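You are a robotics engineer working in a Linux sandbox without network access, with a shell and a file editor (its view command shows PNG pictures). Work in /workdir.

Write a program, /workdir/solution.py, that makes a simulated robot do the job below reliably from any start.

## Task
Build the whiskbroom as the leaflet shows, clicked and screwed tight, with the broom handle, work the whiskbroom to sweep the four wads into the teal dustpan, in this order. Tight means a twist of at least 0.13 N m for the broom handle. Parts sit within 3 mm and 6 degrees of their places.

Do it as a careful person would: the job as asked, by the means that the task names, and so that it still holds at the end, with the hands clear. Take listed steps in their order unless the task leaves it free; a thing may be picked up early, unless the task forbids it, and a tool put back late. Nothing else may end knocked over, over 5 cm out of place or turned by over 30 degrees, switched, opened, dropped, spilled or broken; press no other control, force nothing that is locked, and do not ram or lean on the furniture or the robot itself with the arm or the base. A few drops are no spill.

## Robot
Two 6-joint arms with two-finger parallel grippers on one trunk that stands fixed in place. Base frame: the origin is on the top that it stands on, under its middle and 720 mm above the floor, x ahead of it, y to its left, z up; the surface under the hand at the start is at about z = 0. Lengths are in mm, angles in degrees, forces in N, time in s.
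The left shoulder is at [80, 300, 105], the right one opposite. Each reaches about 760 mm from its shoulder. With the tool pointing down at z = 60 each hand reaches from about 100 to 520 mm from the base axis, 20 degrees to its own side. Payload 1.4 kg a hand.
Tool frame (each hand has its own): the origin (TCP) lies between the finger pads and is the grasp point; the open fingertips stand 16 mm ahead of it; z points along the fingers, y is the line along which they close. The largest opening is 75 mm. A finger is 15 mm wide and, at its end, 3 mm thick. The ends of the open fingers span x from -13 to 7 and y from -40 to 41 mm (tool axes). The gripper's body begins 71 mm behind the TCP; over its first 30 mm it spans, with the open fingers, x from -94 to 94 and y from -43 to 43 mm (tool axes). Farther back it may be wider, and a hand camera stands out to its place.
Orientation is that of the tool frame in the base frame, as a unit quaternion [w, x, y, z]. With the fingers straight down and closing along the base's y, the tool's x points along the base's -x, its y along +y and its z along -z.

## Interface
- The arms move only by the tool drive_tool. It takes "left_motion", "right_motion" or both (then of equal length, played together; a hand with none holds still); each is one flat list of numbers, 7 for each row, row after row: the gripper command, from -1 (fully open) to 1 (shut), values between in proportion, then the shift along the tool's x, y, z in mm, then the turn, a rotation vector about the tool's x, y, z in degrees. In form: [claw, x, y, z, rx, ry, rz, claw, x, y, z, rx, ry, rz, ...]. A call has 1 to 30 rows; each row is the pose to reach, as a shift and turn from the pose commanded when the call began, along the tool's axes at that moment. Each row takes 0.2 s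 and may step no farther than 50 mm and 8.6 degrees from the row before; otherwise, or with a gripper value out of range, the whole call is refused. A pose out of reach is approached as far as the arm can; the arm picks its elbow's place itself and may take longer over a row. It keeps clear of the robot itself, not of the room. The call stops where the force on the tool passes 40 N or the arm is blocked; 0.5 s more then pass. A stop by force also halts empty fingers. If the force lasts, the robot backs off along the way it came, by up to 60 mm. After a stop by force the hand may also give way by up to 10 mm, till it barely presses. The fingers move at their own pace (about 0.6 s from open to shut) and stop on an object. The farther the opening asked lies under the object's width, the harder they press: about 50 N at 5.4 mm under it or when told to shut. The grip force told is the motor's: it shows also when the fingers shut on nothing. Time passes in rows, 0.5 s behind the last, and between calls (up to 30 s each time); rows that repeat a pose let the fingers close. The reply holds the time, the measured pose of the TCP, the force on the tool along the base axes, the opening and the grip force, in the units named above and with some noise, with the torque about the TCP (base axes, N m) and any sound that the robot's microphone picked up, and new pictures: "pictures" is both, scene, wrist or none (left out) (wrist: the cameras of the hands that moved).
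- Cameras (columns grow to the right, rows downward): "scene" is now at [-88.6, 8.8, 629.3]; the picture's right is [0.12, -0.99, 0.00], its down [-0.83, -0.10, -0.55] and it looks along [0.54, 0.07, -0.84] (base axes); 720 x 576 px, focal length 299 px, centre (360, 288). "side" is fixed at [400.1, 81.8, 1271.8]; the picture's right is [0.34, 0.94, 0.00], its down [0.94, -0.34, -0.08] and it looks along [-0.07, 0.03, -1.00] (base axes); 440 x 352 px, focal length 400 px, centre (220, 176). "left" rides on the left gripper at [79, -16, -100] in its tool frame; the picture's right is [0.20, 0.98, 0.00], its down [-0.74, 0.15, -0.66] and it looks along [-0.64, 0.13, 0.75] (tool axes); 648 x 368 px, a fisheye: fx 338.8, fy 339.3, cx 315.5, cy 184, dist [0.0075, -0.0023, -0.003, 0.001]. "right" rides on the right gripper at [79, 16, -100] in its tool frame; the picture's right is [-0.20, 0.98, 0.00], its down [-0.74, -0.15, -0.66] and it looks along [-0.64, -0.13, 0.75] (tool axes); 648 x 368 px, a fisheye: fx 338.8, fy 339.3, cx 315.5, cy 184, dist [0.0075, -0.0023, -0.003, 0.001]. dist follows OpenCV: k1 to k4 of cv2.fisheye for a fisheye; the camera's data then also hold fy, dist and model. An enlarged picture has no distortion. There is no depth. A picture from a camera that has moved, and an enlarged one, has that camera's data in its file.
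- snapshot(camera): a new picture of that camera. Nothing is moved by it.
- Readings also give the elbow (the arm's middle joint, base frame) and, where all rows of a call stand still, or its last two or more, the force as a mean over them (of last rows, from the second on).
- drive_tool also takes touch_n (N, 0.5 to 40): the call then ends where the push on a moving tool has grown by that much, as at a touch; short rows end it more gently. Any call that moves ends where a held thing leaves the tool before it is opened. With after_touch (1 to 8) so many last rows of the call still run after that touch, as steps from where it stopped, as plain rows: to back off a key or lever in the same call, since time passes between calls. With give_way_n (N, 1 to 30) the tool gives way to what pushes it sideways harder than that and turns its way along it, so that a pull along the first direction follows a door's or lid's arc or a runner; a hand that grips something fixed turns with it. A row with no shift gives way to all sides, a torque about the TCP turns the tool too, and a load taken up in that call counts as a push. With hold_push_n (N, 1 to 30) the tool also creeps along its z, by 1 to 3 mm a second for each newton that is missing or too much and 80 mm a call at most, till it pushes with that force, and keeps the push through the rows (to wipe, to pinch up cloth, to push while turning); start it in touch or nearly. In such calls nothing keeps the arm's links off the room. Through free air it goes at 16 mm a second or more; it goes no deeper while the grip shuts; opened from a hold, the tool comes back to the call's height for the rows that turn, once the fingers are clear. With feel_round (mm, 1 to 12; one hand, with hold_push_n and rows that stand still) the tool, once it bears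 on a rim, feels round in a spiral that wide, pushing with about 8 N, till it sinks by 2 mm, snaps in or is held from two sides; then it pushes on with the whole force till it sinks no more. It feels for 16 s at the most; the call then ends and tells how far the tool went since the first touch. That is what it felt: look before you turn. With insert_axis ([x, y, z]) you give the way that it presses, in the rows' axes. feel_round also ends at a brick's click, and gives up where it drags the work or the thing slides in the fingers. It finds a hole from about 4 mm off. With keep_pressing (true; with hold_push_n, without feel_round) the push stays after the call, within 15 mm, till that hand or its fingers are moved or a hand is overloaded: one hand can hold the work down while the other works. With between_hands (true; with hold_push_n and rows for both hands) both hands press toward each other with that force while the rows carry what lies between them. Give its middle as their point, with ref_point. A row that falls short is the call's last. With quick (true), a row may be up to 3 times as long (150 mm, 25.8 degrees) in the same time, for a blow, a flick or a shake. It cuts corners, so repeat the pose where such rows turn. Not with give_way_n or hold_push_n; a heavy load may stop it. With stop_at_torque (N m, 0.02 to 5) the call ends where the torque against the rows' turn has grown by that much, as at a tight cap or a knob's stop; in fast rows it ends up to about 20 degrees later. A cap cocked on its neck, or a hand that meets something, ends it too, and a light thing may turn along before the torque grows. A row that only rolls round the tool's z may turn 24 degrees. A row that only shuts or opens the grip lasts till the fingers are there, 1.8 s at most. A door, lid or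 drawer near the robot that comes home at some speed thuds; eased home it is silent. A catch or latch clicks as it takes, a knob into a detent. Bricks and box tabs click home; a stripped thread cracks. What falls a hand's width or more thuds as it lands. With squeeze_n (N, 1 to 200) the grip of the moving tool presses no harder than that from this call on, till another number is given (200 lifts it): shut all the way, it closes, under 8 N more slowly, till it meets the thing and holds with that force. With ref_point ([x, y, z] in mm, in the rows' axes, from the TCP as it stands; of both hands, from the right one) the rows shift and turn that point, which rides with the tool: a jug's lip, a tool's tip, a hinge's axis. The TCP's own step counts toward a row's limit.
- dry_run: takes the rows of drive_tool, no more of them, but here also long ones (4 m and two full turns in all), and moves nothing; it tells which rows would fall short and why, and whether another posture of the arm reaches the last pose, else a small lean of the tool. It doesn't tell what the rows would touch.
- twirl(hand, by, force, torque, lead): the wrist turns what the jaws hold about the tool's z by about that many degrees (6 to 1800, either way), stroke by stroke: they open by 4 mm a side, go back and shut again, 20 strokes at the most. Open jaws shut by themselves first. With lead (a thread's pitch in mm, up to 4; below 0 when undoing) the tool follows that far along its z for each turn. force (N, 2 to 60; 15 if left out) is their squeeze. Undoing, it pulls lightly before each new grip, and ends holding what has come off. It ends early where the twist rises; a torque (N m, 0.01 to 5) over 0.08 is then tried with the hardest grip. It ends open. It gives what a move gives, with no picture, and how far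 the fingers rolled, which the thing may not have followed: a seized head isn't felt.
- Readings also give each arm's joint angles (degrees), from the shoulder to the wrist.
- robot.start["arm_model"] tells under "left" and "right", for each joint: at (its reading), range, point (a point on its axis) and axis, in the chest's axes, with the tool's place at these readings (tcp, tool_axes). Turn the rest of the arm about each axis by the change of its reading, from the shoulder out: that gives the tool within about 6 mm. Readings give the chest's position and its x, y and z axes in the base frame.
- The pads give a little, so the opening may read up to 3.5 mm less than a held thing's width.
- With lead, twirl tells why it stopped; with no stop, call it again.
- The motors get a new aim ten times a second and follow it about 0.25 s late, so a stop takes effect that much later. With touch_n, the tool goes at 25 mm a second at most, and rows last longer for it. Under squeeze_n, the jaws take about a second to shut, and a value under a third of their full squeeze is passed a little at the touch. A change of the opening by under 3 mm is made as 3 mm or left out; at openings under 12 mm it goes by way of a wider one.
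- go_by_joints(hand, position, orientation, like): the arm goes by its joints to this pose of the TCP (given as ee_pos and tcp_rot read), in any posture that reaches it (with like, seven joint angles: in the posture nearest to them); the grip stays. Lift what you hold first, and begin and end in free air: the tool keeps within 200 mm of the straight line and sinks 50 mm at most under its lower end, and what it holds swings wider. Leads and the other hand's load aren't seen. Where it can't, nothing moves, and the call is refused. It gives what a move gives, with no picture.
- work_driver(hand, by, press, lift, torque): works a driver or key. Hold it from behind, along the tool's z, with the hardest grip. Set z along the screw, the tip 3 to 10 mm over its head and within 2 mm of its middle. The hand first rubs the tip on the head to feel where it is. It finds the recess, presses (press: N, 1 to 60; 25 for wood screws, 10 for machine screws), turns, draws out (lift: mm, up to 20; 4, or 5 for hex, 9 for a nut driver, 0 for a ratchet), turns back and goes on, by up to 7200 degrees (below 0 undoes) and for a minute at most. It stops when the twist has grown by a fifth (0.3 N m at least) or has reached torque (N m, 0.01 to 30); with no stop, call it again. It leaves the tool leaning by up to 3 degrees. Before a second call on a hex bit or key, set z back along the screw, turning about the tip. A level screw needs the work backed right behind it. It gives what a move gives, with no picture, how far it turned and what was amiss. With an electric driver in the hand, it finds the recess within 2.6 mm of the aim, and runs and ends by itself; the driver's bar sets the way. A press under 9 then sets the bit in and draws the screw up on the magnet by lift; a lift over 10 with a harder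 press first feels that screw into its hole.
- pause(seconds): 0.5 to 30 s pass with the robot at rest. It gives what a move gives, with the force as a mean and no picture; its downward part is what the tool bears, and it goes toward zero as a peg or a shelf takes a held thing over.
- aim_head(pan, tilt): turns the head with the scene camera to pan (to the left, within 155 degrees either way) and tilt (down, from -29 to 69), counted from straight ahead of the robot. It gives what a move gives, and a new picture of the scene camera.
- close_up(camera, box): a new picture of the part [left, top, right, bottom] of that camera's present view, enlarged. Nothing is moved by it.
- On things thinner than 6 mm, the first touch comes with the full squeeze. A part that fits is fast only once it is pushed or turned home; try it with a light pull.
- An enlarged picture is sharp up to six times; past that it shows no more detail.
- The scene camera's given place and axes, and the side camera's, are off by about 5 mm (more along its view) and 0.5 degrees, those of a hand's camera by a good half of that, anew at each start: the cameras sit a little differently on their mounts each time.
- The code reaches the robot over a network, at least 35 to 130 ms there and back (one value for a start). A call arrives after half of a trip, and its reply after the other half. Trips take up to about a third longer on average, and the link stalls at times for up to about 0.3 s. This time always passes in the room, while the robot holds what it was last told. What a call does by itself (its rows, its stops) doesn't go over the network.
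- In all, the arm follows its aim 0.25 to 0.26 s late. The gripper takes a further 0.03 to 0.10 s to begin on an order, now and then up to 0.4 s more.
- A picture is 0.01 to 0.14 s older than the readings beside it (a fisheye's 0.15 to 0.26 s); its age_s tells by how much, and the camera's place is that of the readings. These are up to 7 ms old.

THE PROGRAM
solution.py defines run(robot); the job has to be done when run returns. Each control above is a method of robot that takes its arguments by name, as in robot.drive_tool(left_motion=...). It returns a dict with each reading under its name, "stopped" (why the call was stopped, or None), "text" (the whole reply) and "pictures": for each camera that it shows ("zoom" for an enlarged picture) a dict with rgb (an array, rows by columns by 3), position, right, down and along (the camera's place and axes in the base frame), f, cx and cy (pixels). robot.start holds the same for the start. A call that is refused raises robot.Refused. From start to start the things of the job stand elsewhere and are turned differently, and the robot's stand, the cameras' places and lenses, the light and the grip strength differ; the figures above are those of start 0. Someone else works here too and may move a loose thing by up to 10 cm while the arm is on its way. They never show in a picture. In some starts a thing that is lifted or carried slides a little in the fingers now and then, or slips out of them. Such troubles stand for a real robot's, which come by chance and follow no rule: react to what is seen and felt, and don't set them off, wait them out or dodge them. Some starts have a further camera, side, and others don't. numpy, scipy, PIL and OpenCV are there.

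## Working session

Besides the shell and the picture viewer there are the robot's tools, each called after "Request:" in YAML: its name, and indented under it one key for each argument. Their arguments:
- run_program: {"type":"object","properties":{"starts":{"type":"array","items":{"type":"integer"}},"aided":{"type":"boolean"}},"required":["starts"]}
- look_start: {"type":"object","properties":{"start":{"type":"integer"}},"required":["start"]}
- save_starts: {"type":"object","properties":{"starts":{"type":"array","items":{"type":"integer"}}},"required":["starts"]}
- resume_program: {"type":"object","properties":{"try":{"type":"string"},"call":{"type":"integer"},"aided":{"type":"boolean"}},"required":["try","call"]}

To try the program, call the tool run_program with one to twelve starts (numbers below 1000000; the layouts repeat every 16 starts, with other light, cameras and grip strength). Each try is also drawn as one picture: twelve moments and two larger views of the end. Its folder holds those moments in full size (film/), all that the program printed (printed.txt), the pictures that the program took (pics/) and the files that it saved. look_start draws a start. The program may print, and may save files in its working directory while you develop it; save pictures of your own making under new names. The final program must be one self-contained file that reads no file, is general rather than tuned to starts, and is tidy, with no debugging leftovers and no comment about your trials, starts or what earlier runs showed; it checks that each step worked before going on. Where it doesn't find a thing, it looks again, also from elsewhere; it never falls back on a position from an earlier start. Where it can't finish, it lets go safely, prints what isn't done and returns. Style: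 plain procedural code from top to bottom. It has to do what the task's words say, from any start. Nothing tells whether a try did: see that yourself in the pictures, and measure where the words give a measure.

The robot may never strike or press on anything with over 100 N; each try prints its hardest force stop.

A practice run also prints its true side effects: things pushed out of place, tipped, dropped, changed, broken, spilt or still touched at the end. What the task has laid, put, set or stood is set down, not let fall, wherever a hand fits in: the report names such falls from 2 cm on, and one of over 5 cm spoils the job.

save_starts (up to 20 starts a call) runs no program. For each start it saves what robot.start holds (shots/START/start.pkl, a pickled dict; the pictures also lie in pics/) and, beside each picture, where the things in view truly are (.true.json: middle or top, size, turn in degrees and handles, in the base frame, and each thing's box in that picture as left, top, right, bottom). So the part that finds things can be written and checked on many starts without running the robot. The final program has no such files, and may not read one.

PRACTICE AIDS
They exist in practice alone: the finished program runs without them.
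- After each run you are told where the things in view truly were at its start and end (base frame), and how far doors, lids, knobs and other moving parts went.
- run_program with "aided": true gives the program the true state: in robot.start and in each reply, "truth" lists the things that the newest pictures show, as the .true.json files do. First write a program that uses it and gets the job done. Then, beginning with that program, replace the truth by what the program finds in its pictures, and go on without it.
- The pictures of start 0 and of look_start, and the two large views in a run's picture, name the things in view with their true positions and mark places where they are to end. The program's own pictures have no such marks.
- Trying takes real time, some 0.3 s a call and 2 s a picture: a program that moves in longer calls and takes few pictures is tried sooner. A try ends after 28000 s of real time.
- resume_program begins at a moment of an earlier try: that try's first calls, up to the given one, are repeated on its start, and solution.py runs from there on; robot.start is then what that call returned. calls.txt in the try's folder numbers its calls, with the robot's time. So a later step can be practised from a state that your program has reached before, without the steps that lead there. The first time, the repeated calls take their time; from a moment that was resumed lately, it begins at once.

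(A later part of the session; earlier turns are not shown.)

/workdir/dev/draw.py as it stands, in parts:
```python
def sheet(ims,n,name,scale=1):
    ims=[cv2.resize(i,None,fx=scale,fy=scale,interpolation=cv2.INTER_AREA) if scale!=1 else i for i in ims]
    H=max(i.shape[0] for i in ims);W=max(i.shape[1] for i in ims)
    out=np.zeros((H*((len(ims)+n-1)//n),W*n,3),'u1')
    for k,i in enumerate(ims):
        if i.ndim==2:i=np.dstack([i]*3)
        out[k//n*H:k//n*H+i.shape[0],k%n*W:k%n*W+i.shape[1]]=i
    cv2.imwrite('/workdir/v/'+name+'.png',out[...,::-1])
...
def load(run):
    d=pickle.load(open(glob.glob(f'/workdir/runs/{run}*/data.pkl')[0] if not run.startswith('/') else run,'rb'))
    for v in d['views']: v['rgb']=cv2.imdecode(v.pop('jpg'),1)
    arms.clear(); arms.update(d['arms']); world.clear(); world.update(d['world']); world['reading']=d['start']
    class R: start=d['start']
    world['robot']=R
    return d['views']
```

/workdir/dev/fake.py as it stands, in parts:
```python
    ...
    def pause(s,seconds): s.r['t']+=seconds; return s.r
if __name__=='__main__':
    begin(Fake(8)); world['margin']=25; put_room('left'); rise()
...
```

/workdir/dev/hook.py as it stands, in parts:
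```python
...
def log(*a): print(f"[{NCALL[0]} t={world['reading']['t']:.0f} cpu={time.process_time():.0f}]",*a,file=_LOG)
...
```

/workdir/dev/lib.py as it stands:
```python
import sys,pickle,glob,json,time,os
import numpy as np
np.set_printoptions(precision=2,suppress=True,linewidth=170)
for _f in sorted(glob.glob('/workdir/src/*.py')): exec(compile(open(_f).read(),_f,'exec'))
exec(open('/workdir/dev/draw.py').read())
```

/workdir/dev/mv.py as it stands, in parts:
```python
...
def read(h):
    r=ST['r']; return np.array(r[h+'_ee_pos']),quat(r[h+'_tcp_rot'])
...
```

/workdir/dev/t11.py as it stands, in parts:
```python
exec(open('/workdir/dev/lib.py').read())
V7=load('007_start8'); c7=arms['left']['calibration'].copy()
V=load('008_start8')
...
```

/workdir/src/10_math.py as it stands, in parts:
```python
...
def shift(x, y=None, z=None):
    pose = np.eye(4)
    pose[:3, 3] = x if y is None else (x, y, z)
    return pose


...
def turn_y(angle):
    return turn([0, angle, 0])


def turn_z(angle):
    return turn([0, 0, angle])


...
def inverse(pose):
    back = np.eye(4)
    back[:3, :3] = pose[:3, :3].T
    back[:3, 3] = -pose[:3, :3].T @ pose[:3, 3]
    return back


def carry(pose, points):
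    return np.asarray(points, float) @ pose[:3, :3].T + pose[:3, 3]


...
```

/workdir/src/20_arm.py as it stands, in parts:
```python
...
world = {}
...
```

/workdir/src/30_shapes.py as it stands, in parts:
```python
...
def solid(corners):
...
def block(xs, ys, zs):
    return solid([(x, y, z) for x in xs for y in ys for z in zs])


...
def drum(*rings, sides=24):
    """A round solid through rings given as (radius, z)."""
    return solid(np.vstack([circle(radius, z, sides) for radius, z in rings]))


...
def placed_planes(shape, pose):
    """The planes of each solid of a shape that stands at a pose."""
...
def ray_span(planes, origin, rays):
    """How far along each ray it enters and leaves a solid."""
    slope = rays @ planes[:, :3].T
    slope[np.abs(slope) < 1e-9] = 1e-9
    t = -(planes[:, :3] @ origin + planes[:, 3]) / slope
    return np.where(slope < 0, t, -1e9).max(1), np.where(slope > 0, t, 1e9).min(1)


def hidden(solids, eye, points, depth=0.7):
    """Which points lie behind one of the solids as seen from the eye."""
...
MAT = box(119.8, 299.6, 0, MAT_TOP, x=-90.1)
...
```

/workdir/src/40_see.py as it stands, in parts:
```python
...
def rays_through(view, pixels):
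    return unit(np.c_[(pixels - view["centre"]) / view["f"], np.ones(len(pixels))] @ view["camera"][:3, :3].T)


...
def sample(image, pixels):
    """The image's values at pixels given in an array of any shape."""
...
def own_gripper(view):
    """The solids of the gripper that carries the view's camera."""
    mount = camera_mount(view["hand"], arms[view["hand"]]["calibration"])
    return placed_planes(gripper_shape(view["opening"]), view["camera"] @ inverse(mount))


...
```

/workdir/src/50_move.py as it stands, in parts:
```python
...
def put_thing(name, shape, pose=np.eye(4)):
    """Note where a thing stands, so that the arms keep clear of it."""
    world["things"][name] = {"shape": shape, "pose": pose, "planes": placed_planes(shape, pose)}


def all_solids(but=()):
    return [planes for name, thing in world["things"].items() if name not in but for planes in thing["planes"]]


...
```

View /workdir/v/a.png

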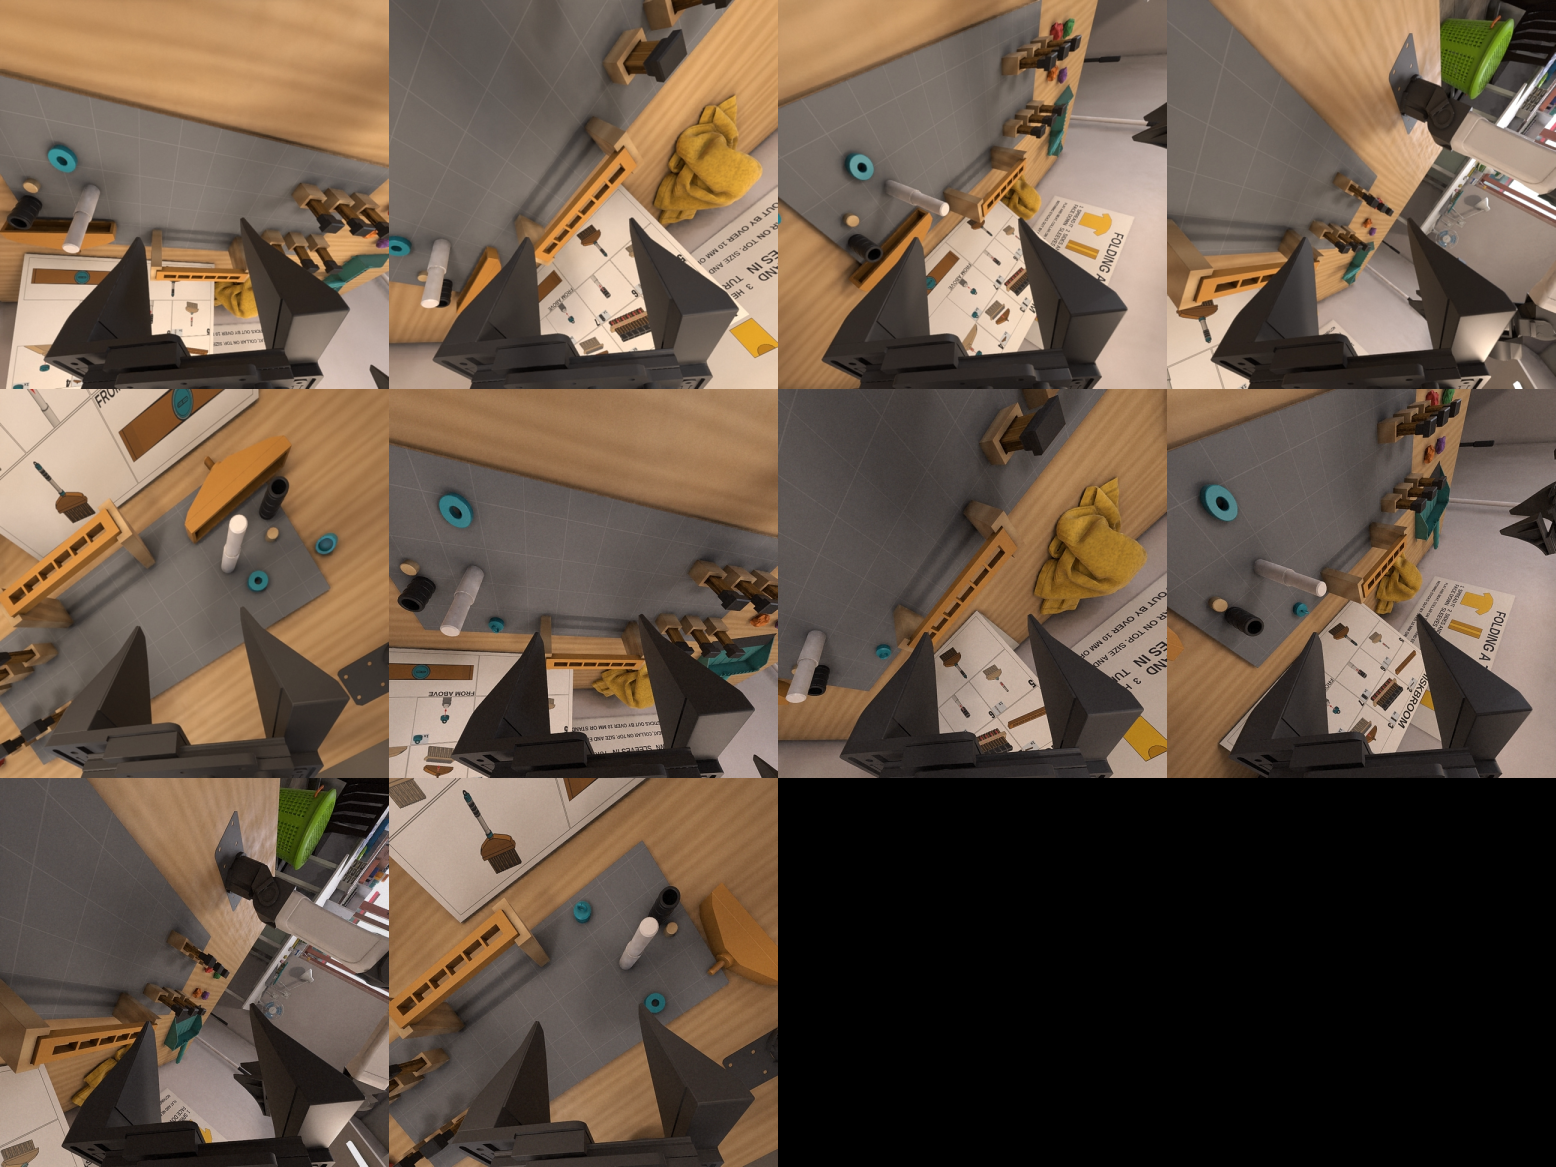

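```bash
cd /workdir && cat >> src/30_shapes.py <<'EOF'
SHOULDER = [solid([(x, side * y, z) for x in (-15, 15) for side in (-1, 1)
                   for y, z in ((83, 0), (83, 16), (69, 26.5), (16, 47.7))]),
            drum((12, 47.7), (12, 53.2)), drum((5, 53.2), (5, 74.8), (3.8, 76), sides=12)]
COLLAR = [drum((14.5, 0), (14.5, 12))]
HANDLE = [drum((10.5, 0), (10.5, 58)), drum((8.5, 58), (8.5, 113.7), (7.25, 115))]
SLEEVE = [drum((12.6, 0), (12.6, 47))]
CAP = [drum((12.5, 0), (12.5, 11.5), (10.5, 13.5)),
       solid(carry(shift(0, 0, 19) @ turn_y(90), drum((6.8, -1.75), (7.75, 0), (6.8, 1.75), sides=16)["corners"]))]
EOF
python3 -c "
exec(open('dev/lib.py').read())
for r in ['009_start1/','009_start3','009_start10','007_start3','013_start1']:
    r=r.rstrip('/')
    d=pickle.load(open(f'runs/{r}/data.pkl','rb')); print(r,list(d.keys()),len(d['views']),list(d['views'][-1].keys()))
    print([(v['hand'][0],v.get('tag')) for v in d['views']][:40])
"; cat dev/e3.py; cat dev/e2.py
```

```text
009_start1 ['views', 'truth', 'arms', 'world', 'start'] 76 ['hand', 'state', 'camera', 'opening', 'f', 'centre', 'size', 'n', 'things', 'calibration', 'tag', 'jpg']
[('l', None), ('l', None), ('l', None), ('l', None), ('l', None), ('l', None), ('r', None), ('r', None), ('r', None), ('r', None), ('r', None), ('r', None), ('r', 'broom collar'), ('r', 'wide'), ('r', 'broom collar'), ('r', 'wide'), ('r', 'broom collar'), ('r', 'wide'), ('r', 'broom collar'), ('r', 'wide'), ('r', 'grip sleeve'), ('r', 'wide'), ('r', 'grip sleeve'), ('r', 'wide'), ('r', 'grip sleeve'), ('r', 'wide'), ('r', 'grip sleeve'), ('r', 'wide'), ('r', 'broom shoulder'), ('r', 'stud'), ('r', 'wide'), ('r', 'broom shoulder'), ('r', 'stud'), ('r', 'wide'), ('r', 'broom shoulder'), ('r', 'stud'), ('r', 'wide'), ('r', 'broom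 shoulder'), ('r', 'stud'), ('r', 'wide')]
009_start3 ['views', 'truth', 'arms', 'world', 'start'] 53 ['hand', 'state', 'camera', 'opening', 'f', 'centre', 'size', 'n', 'things', 'calibration', 'tag', 'share', 'jpg']
[('l', None), ('l', None), ('l', None), ('l', None), ('l', None), ('l', None), ('r', None), ('r', None), ('r', None), ('r', None), ('r', None), ('r', None), ('r', 'broom collar'), ('r', 'wide'), ('r', 'broom collar'), ('r', 'wide'), ('r', 'broom collar'), ('r', 'wide'), ('r', 'broom collar'), ('r', 'wide'), ('r', 'grip sleeve'), ('r', 'wide'), ('r', 'grip sleeve'), ('r', 'wide'), ('r', 'grip sleeve'), ('r', 'wide'), ('r', 'grip sleeve'), ('r', 'wide'), ('r', 'broom shoulder'), ('r', 'wide'), ('r', 'broom shoulder'), ('r', 'wide'), ('r', 'broom shoulder'), ('r', 'wide'), ('r', 'broom shoulder'), ('r', 'wide'), ('r', 'broom handle'), ('r', 'handle top'), ('r', 'wide'), ('r', 'broom handle')]
009_start10 ['views', 'truth', 'arms', 'world', 'start'] 53 ['hand', 'state', 'camera', 'opening', 'f', 'centre', 'size', 'n', 'things', 'calibration', 'tag', 'share', 'jpg']
[('l', None), ('l', None), ('l', None), ('l', None), ('l', None), ('l', None), ('r', None), ('r', None), ('r', None), ('r', None), ('r', None), ('r', None), ('r', 'broom collar'), ('r', 'wide'), ('r', 'broom collar'), ('r', 'wide'), ('r', 'broom collar'), ('r', 'wide'), ('r', 'broom collar'), ('r', 'wide'), ('r', 'grip sleeve'), ('r', 'wide'), ('r', 'grip sleeve'), ('r', 'wide'), ('r', 'grip sleeve'), ('r', 'wide'), ('r', 'grip sleeve'), ('r', 'wide'), ('r', 'broom shoulder'), ('r', 'wide'), ('r', 'broom shoulder'), ('r', 'wide'), ('r', 'broom shoulder'), ('r', 'wide'), ('r', 'broom shoulder'), ('r', 'wide'), ('r', 'broom handle'), ('r', 'handle top'), ('r', 'wide'), ('r', 'broom handle')]
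007_start3 ['views', 'arms', 'world', 'start'] 11 ['hand', 'state', 'camera', 'opening', 'f', 'centre', 'size', 'n', 'things', 'calibration', 'share', 'jpg']
[('l', None), ('l', None), ('l', None), ('l', None), ('l', None), ('l', None), ('r', None), ('r', None), ('r', None), ('r', None), ('r', None)]
013_start1 ['views', 'truth', 'last', 'arms', 'world', 'start'] 36 ['hand', 'state', 'camera', 'opening', 'f', 'centre', 'size', 'n', 'things', 'calibration', 'tag', 'jpg']
[('l', None), ('l', None), ('l', None), ('l', None), ('l', None), ('l', None), ('r', None), ('r', None), ('r', None), ('r', None), ('r', None), ('r', None), ('r', None), ('r', None), ('l', 'pre'), ('l', 'over'), ('r', 'over'), ('l', 'in'), ('r', 'in'), ('r', 'rel'), ('r', 'pressed'), ('l', 'pre'), ('l', 'over'), ('r', 'over'), ('l', 'in'), ('r', 'in'), ('r', 'rel'), ('r', 'pressed'), ('l', 'pre'), ('l', 'over'), ('r', 'over'), ('l', 'in'), ('r', 'in'), ('r', 'rel'), ('r', 'pressed'), ('l', 'pre')]
def experiment(robot):
    begin(robot); world['margin']=25
    put_room('left'); rise()
    put_thing('loose',[block((-210,130),(-410,-110),(0,130))])
    for hand in SIDE:
        views=find_kit(hand); put_room(hand)
        log(hand,[round(float(v['share']),2) for v in views],len(arms[hand]['fixes']))
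        travel(hand,PARKED)
    world['margin']=12; del world['things']['loose']
    log(list(TRUTH))
    P={}
    for name,r,h in(('broom collar',16,12),('grip sleeve',25,48),('broom shoulder',0,76),('broom handle',12,115),('hanging cap',16,26)):
        t=TRUTH[name]; c=true_at(name); P[name]=c
        if r: put_thing(name,[drum((r,0),(r,t['foot_top_z'][1]),sides=8)],shift(c[0],c[1],0))
        else: put_thing(name,[box(85,42 if t['tilt']>30 else 16,0,t['foot_top_z'][1])],shift(c[0],c[1],0)@turn_z(t['yaw']-TRUTH['bristle bar']['yaw']-90))
    for name,rad,dist in(('broom collar',25,130),('grip sleeve',35,140),('broom shoulder',95,170),('broom handle',70,160),('hanging cap',25,130)):
        for d in ((0,0,-1),(1,0,-.5),(.3,1,-.5),(.3,-1,-.5)):
            try: v=look_at('right',P[name],rad,dist,d,slack=15,but=[name])
            except Trouble as e: log(e); continue
            v['tag']=name; v['target']=P[name]; log(name,unit(P[name]-v['camera'][:3,3]),length(P[name]-v['camera'][:3,3]))
            if d[2]==-1 and 'handle' in name: take_picture('right',P[name]+(0,0,57),20)['tag']='handle top'
            if 'shoulder' in name and TRUTH[name]['tilt']<30: take_picture('right',P[name]+(0,0,25),25)['tag']='stud'
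            w=take_picture('right'); w['tag']='wide'; fix_on_kit(w); v['camera']=w['camera']
    travel('right',PARKED)
    if abs(TRUTH['bristle bar']['centre'][0]-392)>2: return
    for tgt,rad in(((-40,155,70),60),((0,0,95),100)):
        for d in ((0,0,-1),(1,0,-.3),(.3,1,-.3)):
            try: v=look_at('left',tgt,rad,150,d,slack=15,but=['jig','tuft 4'])
            except Trouble as e: log(e); continue
            v['tag']='tuft' if rad==60 else 'bar'; w=take_picture('left'); w['tag']='wide'; fix_on_kit(w); v['camera']=w['camera']
    for pose,dirs in((leaning((-90,20,150),0,15),((0,1,0),(1,.5,-.1))),(leaning((-90,20,150),-90,15),((0,1,0),(.7,.7,0))),(leaning((-90,0,190),-60,70),((0,1,0),(0,.6,-1)))):
        travel('right',PARKED); travel('left',joints_for('left',pose)); log('settle',settle('left',pose))
        for d in dirs:
            v=look_at('right',carry(pose,(-20,0,-60)),130,240,d,slack=12); v['tag']='gripper'; v['other']=tool_now('left')
    for w in (75,20,0):
        set_jaws('left',w); take_picture('left',carry(tool_now('left'),(0,0,0)),60)['tag']='fingers'
def experiment(robot):
    begin(robot); world['margin']=25
    put_room('left'); rise()
    put_thing('loose',[block((-210,130),(-410,-110),(0,130))]); put_thing('pan',[block((0,300),(300,700),(0,70))])
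    rng=np.random.default_rng(2)
    for hand in SIDE:
        views=find_kit(hand); put_room(hand)
        log(hand,[round(float(v['share']),2) for v in views])
        for i in range(20):
            tgt=rng.uniform([-130,-120,9],[0,170,60])*[1,SIDE[hand],1]
            d=[rng.normal()*.5+.2,rng.normal()*.5,-1]
            try: v=look_at(hand,tgt,200,rng.uniform(170,300),d,slack=35)
            except Trouble as e: log(e); continue
            pred=v['camera']; ok=fix_on_kit(v); log(hand,i,round(v['share'],2),change_between(pred,v['camera']),v['state'][0].round())
        travel(hand,PARKED)
```

```bash
cd /workdir && cat > dev/t20.py <<'EOF'
exec(open('dev/lib.py').read())
ims=[]
for r in ['009_start1','009_start3','009_start10']:
    V=load(r)
    for tag in ['broom collar','grip sleeve','broom shoulder','broom handle','hanging cap']:
        vs=[v for v in V if v.get('tag')==tag]
        ims+=[vs[i]['rgb'] for i in (0,1,2)][:3] if r!='009_start1' or 1 else []
sheet(ims,9,'a',0.3)
EOF
python3 dev/t20.py
```

```text
(no output)
```

View /workdir/v/a.png

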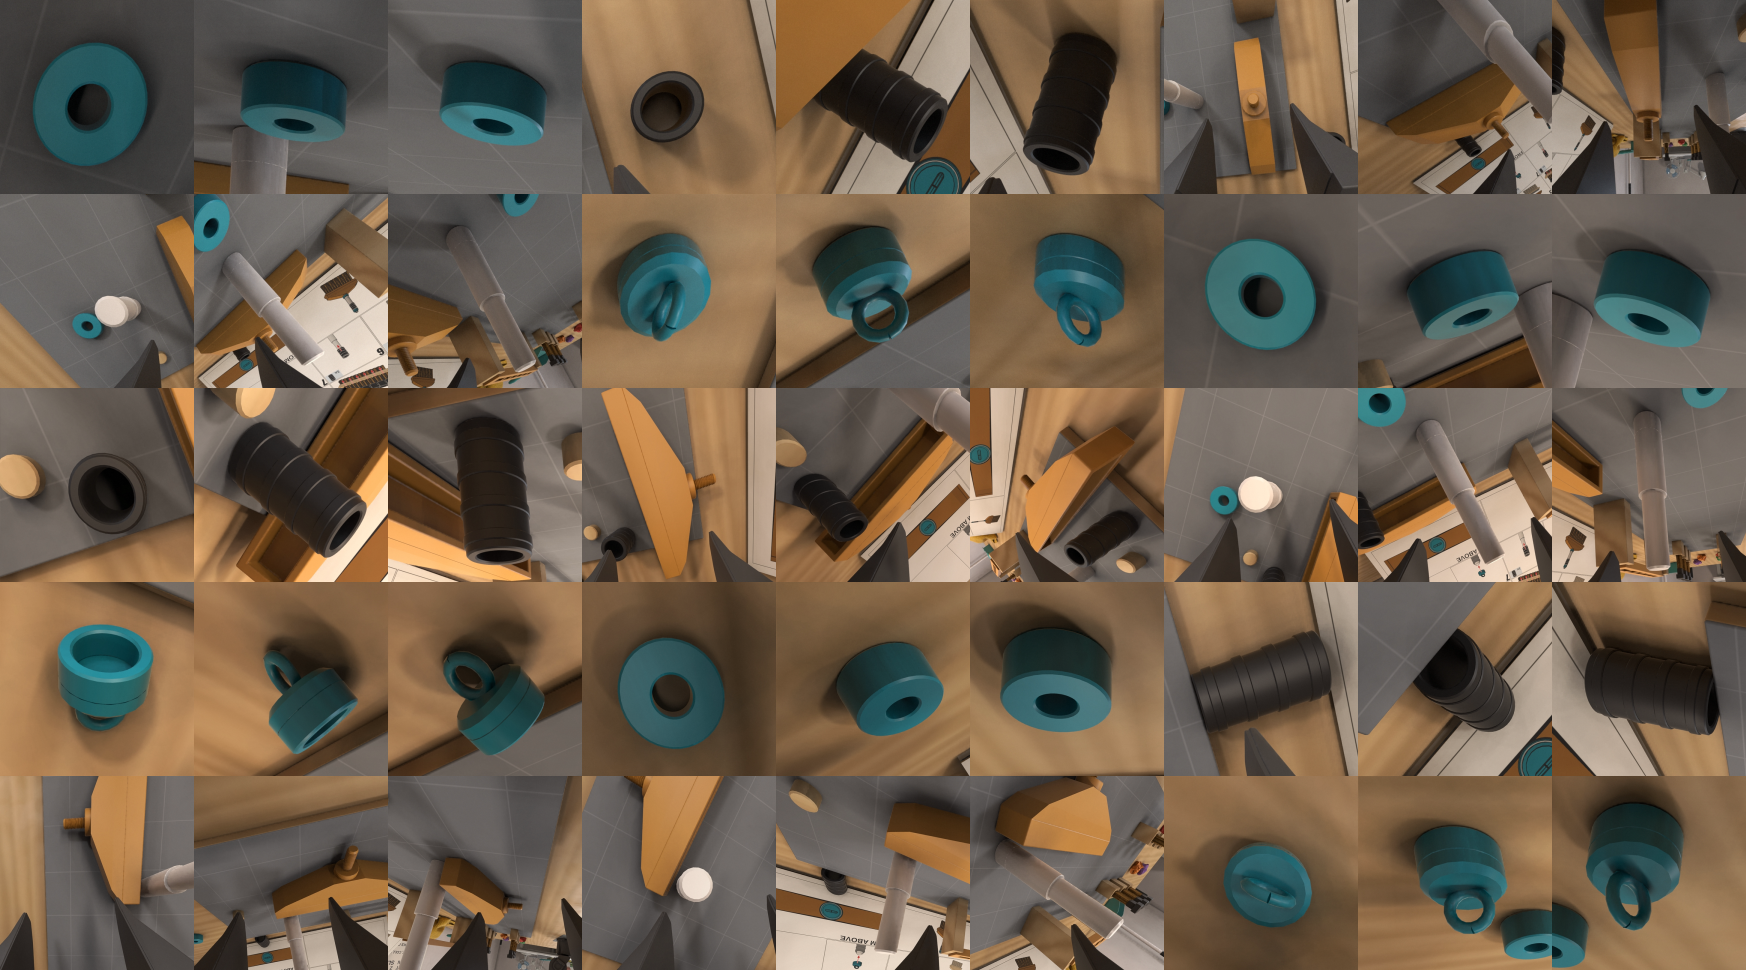

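```bash
cd /workdir && cat > dev/t21.py <<'EOF'
exec(open('dev/lib.py').read())
def truthposes(d):
    T=d['truth']; b=T['bristle bar']; K=inverse(shift(*b['centre'][:2],0)@turn_z(b['yaw']+90)); out={}
    for n,sh,h in(('broom collar',COLLAR,12),('grip sleeve',SLEEVE,47),('broom shoulder',SHOULDER,76),('broom handle',HANDLE,115),('hanging cap',CAP,26)):
        t=T[n]
        if t['tilt']<3: out[n]=(sh,K@shift(*t['centre'])@turn_z(t['yaw']-90)@shift(0,0,-h/2))
    return out
def pix(v,shape,pose,screens):
    P=np.mgrid[10:640:6,10:640:6].T.reshape(-1,2).astype(float); R=rays_through(v,P); eye=v['camera'][:3,3]
    dep=np.full(len(P),1e9)
    for pl in placed_planes(shape,pose):
        a,b=ray_span(pl,eye,R); ok=(a<b)&(a>0); dep[ok]=np.minimum(dep[ok],a[ok])
    m=dep<1e8
    if m.any(): m[m]=~hidden(screens,eye,eye+R[m]*dep[m,None])
    m=cv2.erode(m.reshape(105,105).astype('u1'),np.ones((3,3))).ravel()>0
    return sample(cv2.GaussianBlur(v['rgb'].astype('f4'),(0,0),1.2),P[m]) if m.any() else np.zeros((0,3))
def feat(c,ref):
    l=np.log(c+4)-ref; return np.c_[l[:,0]-l[:,1],l[:,1]-l[:,2],l.mean(1)]
def st(f): return ' | '.join(' '.join('%5.2f'%x for x in np.percentile(f[:,i],[3,25,50,75,97])) for i in range(3))
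if __name__=='__main__':
  for r in ['009_start1','009_start3','009_start10','007_start0','007_start4','007_start6','007_start7','007_start8','007_start9','007_start11']:
    V=load(r); d=pickle.load(open(f'runs/{r}/data.pkl','rb'))
    if 'truth' not in d: d['truth']={t['name']:t for f in glob.glob(f"shots/{r.split('start')[1]}/pics/*.true.json") for t in json.load(open(f))['things']}
    try: TP=truthposes(d)
    except KeyError as e: print(r,e); continue
    world['things'].pop('loose',0)
    for n,(sh,p) in TP.items(): put_thing(n,sh,p)
    V=[v for v in V if v['hand']=='right' and v.get('tag')!='gripper'][:40]
    mats=[pix(v,[MAT],np.eye(4),all_solids(['mat'])+own_gripper(v)) for v in V]
    ref=np.log(np.median(np.vstack(mats[:6]),0)+4); print(r,np.exp(ref),[int(np.median(m)) for m in mats if len(m)>300][:24])
    print('  %-15s'%'mat',st(feat(np.vstack(mats),ref)))
    print('  %-15s'%'table',st(feat(np.vstack([pix(v,[block((-330,30),(-450,300),(-10,0))],np.eye(4),all_solids(['table'])+own_gripper(v)) for v in V]),ref)))
    if r[:3]=='009':
      for n,(sh,p) in TP.items():
        print('  %-15s'%n,st(feat(np.vstack([pix(v,sh,p,all_solids([n])+own_gripper(v)) for v in V]),ref)))
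    else:
      for n,(sh,p) in TP.items():
        if 'shoulder' in n or 'sleeve' in n: print('  %-15s'%n,st(feat(np.vstack([pix(v,sh,p,all_solids([n])+own_gripper(v)) for v in V]),ref)))
EOF
python3 dev/t21.py
```

```text
009_start1 [98.13 95.06 93.04] [103, 80, 97, 88, 89, 90, 59, 74, 76, 75, 98, 79, 81, 84, 91, 93, 56, 105, 70, 74, 96, 79, 104, 67]
  mat             -0.03 -0.01 -0.00  0.01  0.03 | -0.02 -0.01 -0.00  0.01  0.03 | -0.54 -0.22 -0.06  0.07  0.18
  table            0.14  0.19  0.21  0.22  0.24 |  0.20  0.29  0.32  0.35  0.38 | -0.42  0.08  0.19  0.29  0.47
  broom collar    -1.40 -0.97 -0.88 -0.75 -0.05 | -0.19 -0.12 -0.10 -0.08 -0.00 | -1.55 -0.90 -0.33 -0.15  0.14
  grip sleeve     -0.03  0.08  0.16  0.20  0.29 | -0.02  0.06  0.14  0.23  0.40 | -2.54 -1.56 -1.38 -1.08 -0.38
  broom shoulder   0.25  0.33  0.35  0.37  0.46 |  0.33  0.59  0.67  0.72  0.90 | -0.92 -0.44 -0.19  0.03  0.27
  broom handle     0.01  0.03  0.05  0.08  0.10 | -0.02  0.01  0.04  0.06  0.10 | -0.27 -0.03  0.23  0.51  0.84
  hanging cap     -1.14 -1.01 -0.85 -0.77 -0.62 | -0.13 -0.12 -0.11 -0.10 -0.08 | -0.65 -0.45 -0.34 -0.23  0.06
009_start3 [113.78 104.79  97.66] [107, 83, 110, 101, 95, 111, 77, 83, 91, 96, 96, 82, 87, 98, 96, 97, 107, 98, 106, 96, 81, 89, 91, 103]
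  mat             -0.02 -0.01 -0.00  0.01  0.13 | -0.03 -0.01 -0.00  0.01  0.22 | -0.47 -0.18 -0.05  0.06  0.18
  table            0.13  0.19  0.21  0.22  0.24 |  0.17  0.31  0.33  0.35  0.37 | -0.27  0.07  0.18  0.27  0.44
  broom collar    -1.39 -1.00 -0.82 -0.64 -0.04 | -0.20 -0.14 -0.10 -0.08 -0.02 | -1.56 -0.92 -0.46 -0.10  0.08
  grip sleeve     -0.08  0.03  0.06  0.13  0.20 | -0.07 -0.02  0.03  0.14  0.25 | -2.56 -1.37 -1.15 -0.98 -0.38
  broom handle    -0.00  0.02  0.04  0.06  0.10 | -0.03 -0.00  0.03  0.04  0.08 | -0.38 -0.09  0.08  0.38  0.79
009_start10 [104.79  99.73  96.97] [93, 86, 106, 104, 103, 95, 77, 105, 95, 99, 99, 106, 96, 96, 83, 87, 100, 96, 104, 110, 90, 101, 91, 88]
  mat             -0.01 -0.00 -0.00  0.01  0.29 | -0.02 -0.01 -0.00  0.00  0.48 | -0.52 -0.12 -0.00  0.08  0.19
  table            0.15  0.19  0.21  0.22  0.24 |  0.23  0.30  0.33  0.35  0.38 | -0.57 -0.13  0.05  0.20  0.41
  broom collar    -1.26 -0.74 -0.59 -0.46  0.18 | -0.13 -0.08 -0.07  0.02  0.31 | -1.52 -0.79 -0.47 -0.16  0.09
  broom handle     0.01  0.03  0.07  0.11  0.16 |  0.02  0.03  0.06  0.09  0.14 | -0.49  0.03  0.19  0.58  0.81
  hanging cap     -1.18 -0.84 -0.74 -0.59  0.16 | -0.13 -0.11 -0.09 -0.07  0.29 | -0.94 -0.41 -0.31 -0.21  0.05
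007_start0 [102.55  94.37  84.99] [86, 86, 94, 90, 91]
  mat             -0.01 -0.00  0.00  0.01  0.02 | -0.02 -0.01  0.00  0.01  0.02 | -0.23 -0.07  0.00  0.06  0.15
  table            0.15  0.18  0.20  0.21  0.23 |  0.22  0.30  0.33  0.35  0.38 |  0.01  0.17  0.24  0.30  0.47
  grip sleeve     -0.16 -0.00  0.03  0.06  0.09 | -0.10 -0.04  0.01  0.04  0.09 | -2.84 -2.28 -1.30 -1.06 -0.52
  broom shoulder   0.28  0.32  0.34  0.36  0.38 |  0.51  0.62  0.69  0.73  0.78 | -0.66 -0.28  0.01  0.11  0.34
007_start4 [104.19  96.28  88.27] [96, 82, 102, 97, 88]
  mat             -0.01 -0.00  0.00  0.01  0.02 | -0.02 -0.01 -0.00  0.01  0.02 | -0.33 -0.11 -0.00  0.09  0.19
  table            0.17  0.18  0.19  0.21  0.24 |  0.26  0.30  0.33  0.35  0.38 | -0.02  0.16  0.28  0.36  0.46
  grip sleeve     -0.07  0.03  0.05  0.10  0.16 | -0.09 -0.02  0.02  0.04  0.13 | -2.81 -2.22 -1.29 -1.13 -0.75
  broom shoulder   0.31  0.34  0.36  0.37  0.39 |  0.64  0.68  0.72  0.75  0.80 | -0.73 -0.52 -0.19 -0.01  0.20
007_start6 [92.77 85.5  82.3 ] [90, 74, 88, 78, 85]
  mat             -0.02 -0.00  0.00  0.01  0.02 | -0.02 -0.01  0.00  0.01  0.02 | -0.28 -0.08 -0.00  0.09  0.17
  table            0.16  0.18  0.20  0.22  0.36 |  0.24  0.30  0.32  0.36  0.73 | -0.08  0.18  0.27  0.34  0.43
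  grip sleeve     -0.10  0.02  0.05  0.09  0.15 | -0.06 -0.02  0.01  0.04  0.12 | -2.76 -1.99 -1.37 -1.27 -0.69Traceback (most recent call last):
  File "/workdir/dev/t21.py", line 22, in <module>
    V=load(r); d=pickle.load(open(f'runs/{r}/data.pkl','rb'))
  File "<string>", line 32, in load
IndexError: list index out of range
```

```bash
cd /workdir && cat > dev/t22.py <<'EOF'
exec(open('dev/lib.py').read())
V=load('013_start1'); ims=[v['rgb'] for v in V[14:21]]+[v['rgb'] for v in V[22:24]]
V=load('009_start1'); ims+=[v['rgb'] for v in V if v.get('tag')=='tuft']
sheet(ims,4,'a',0.65)
EOF
python3 dev/t22.py
```

```text
(no output)
```

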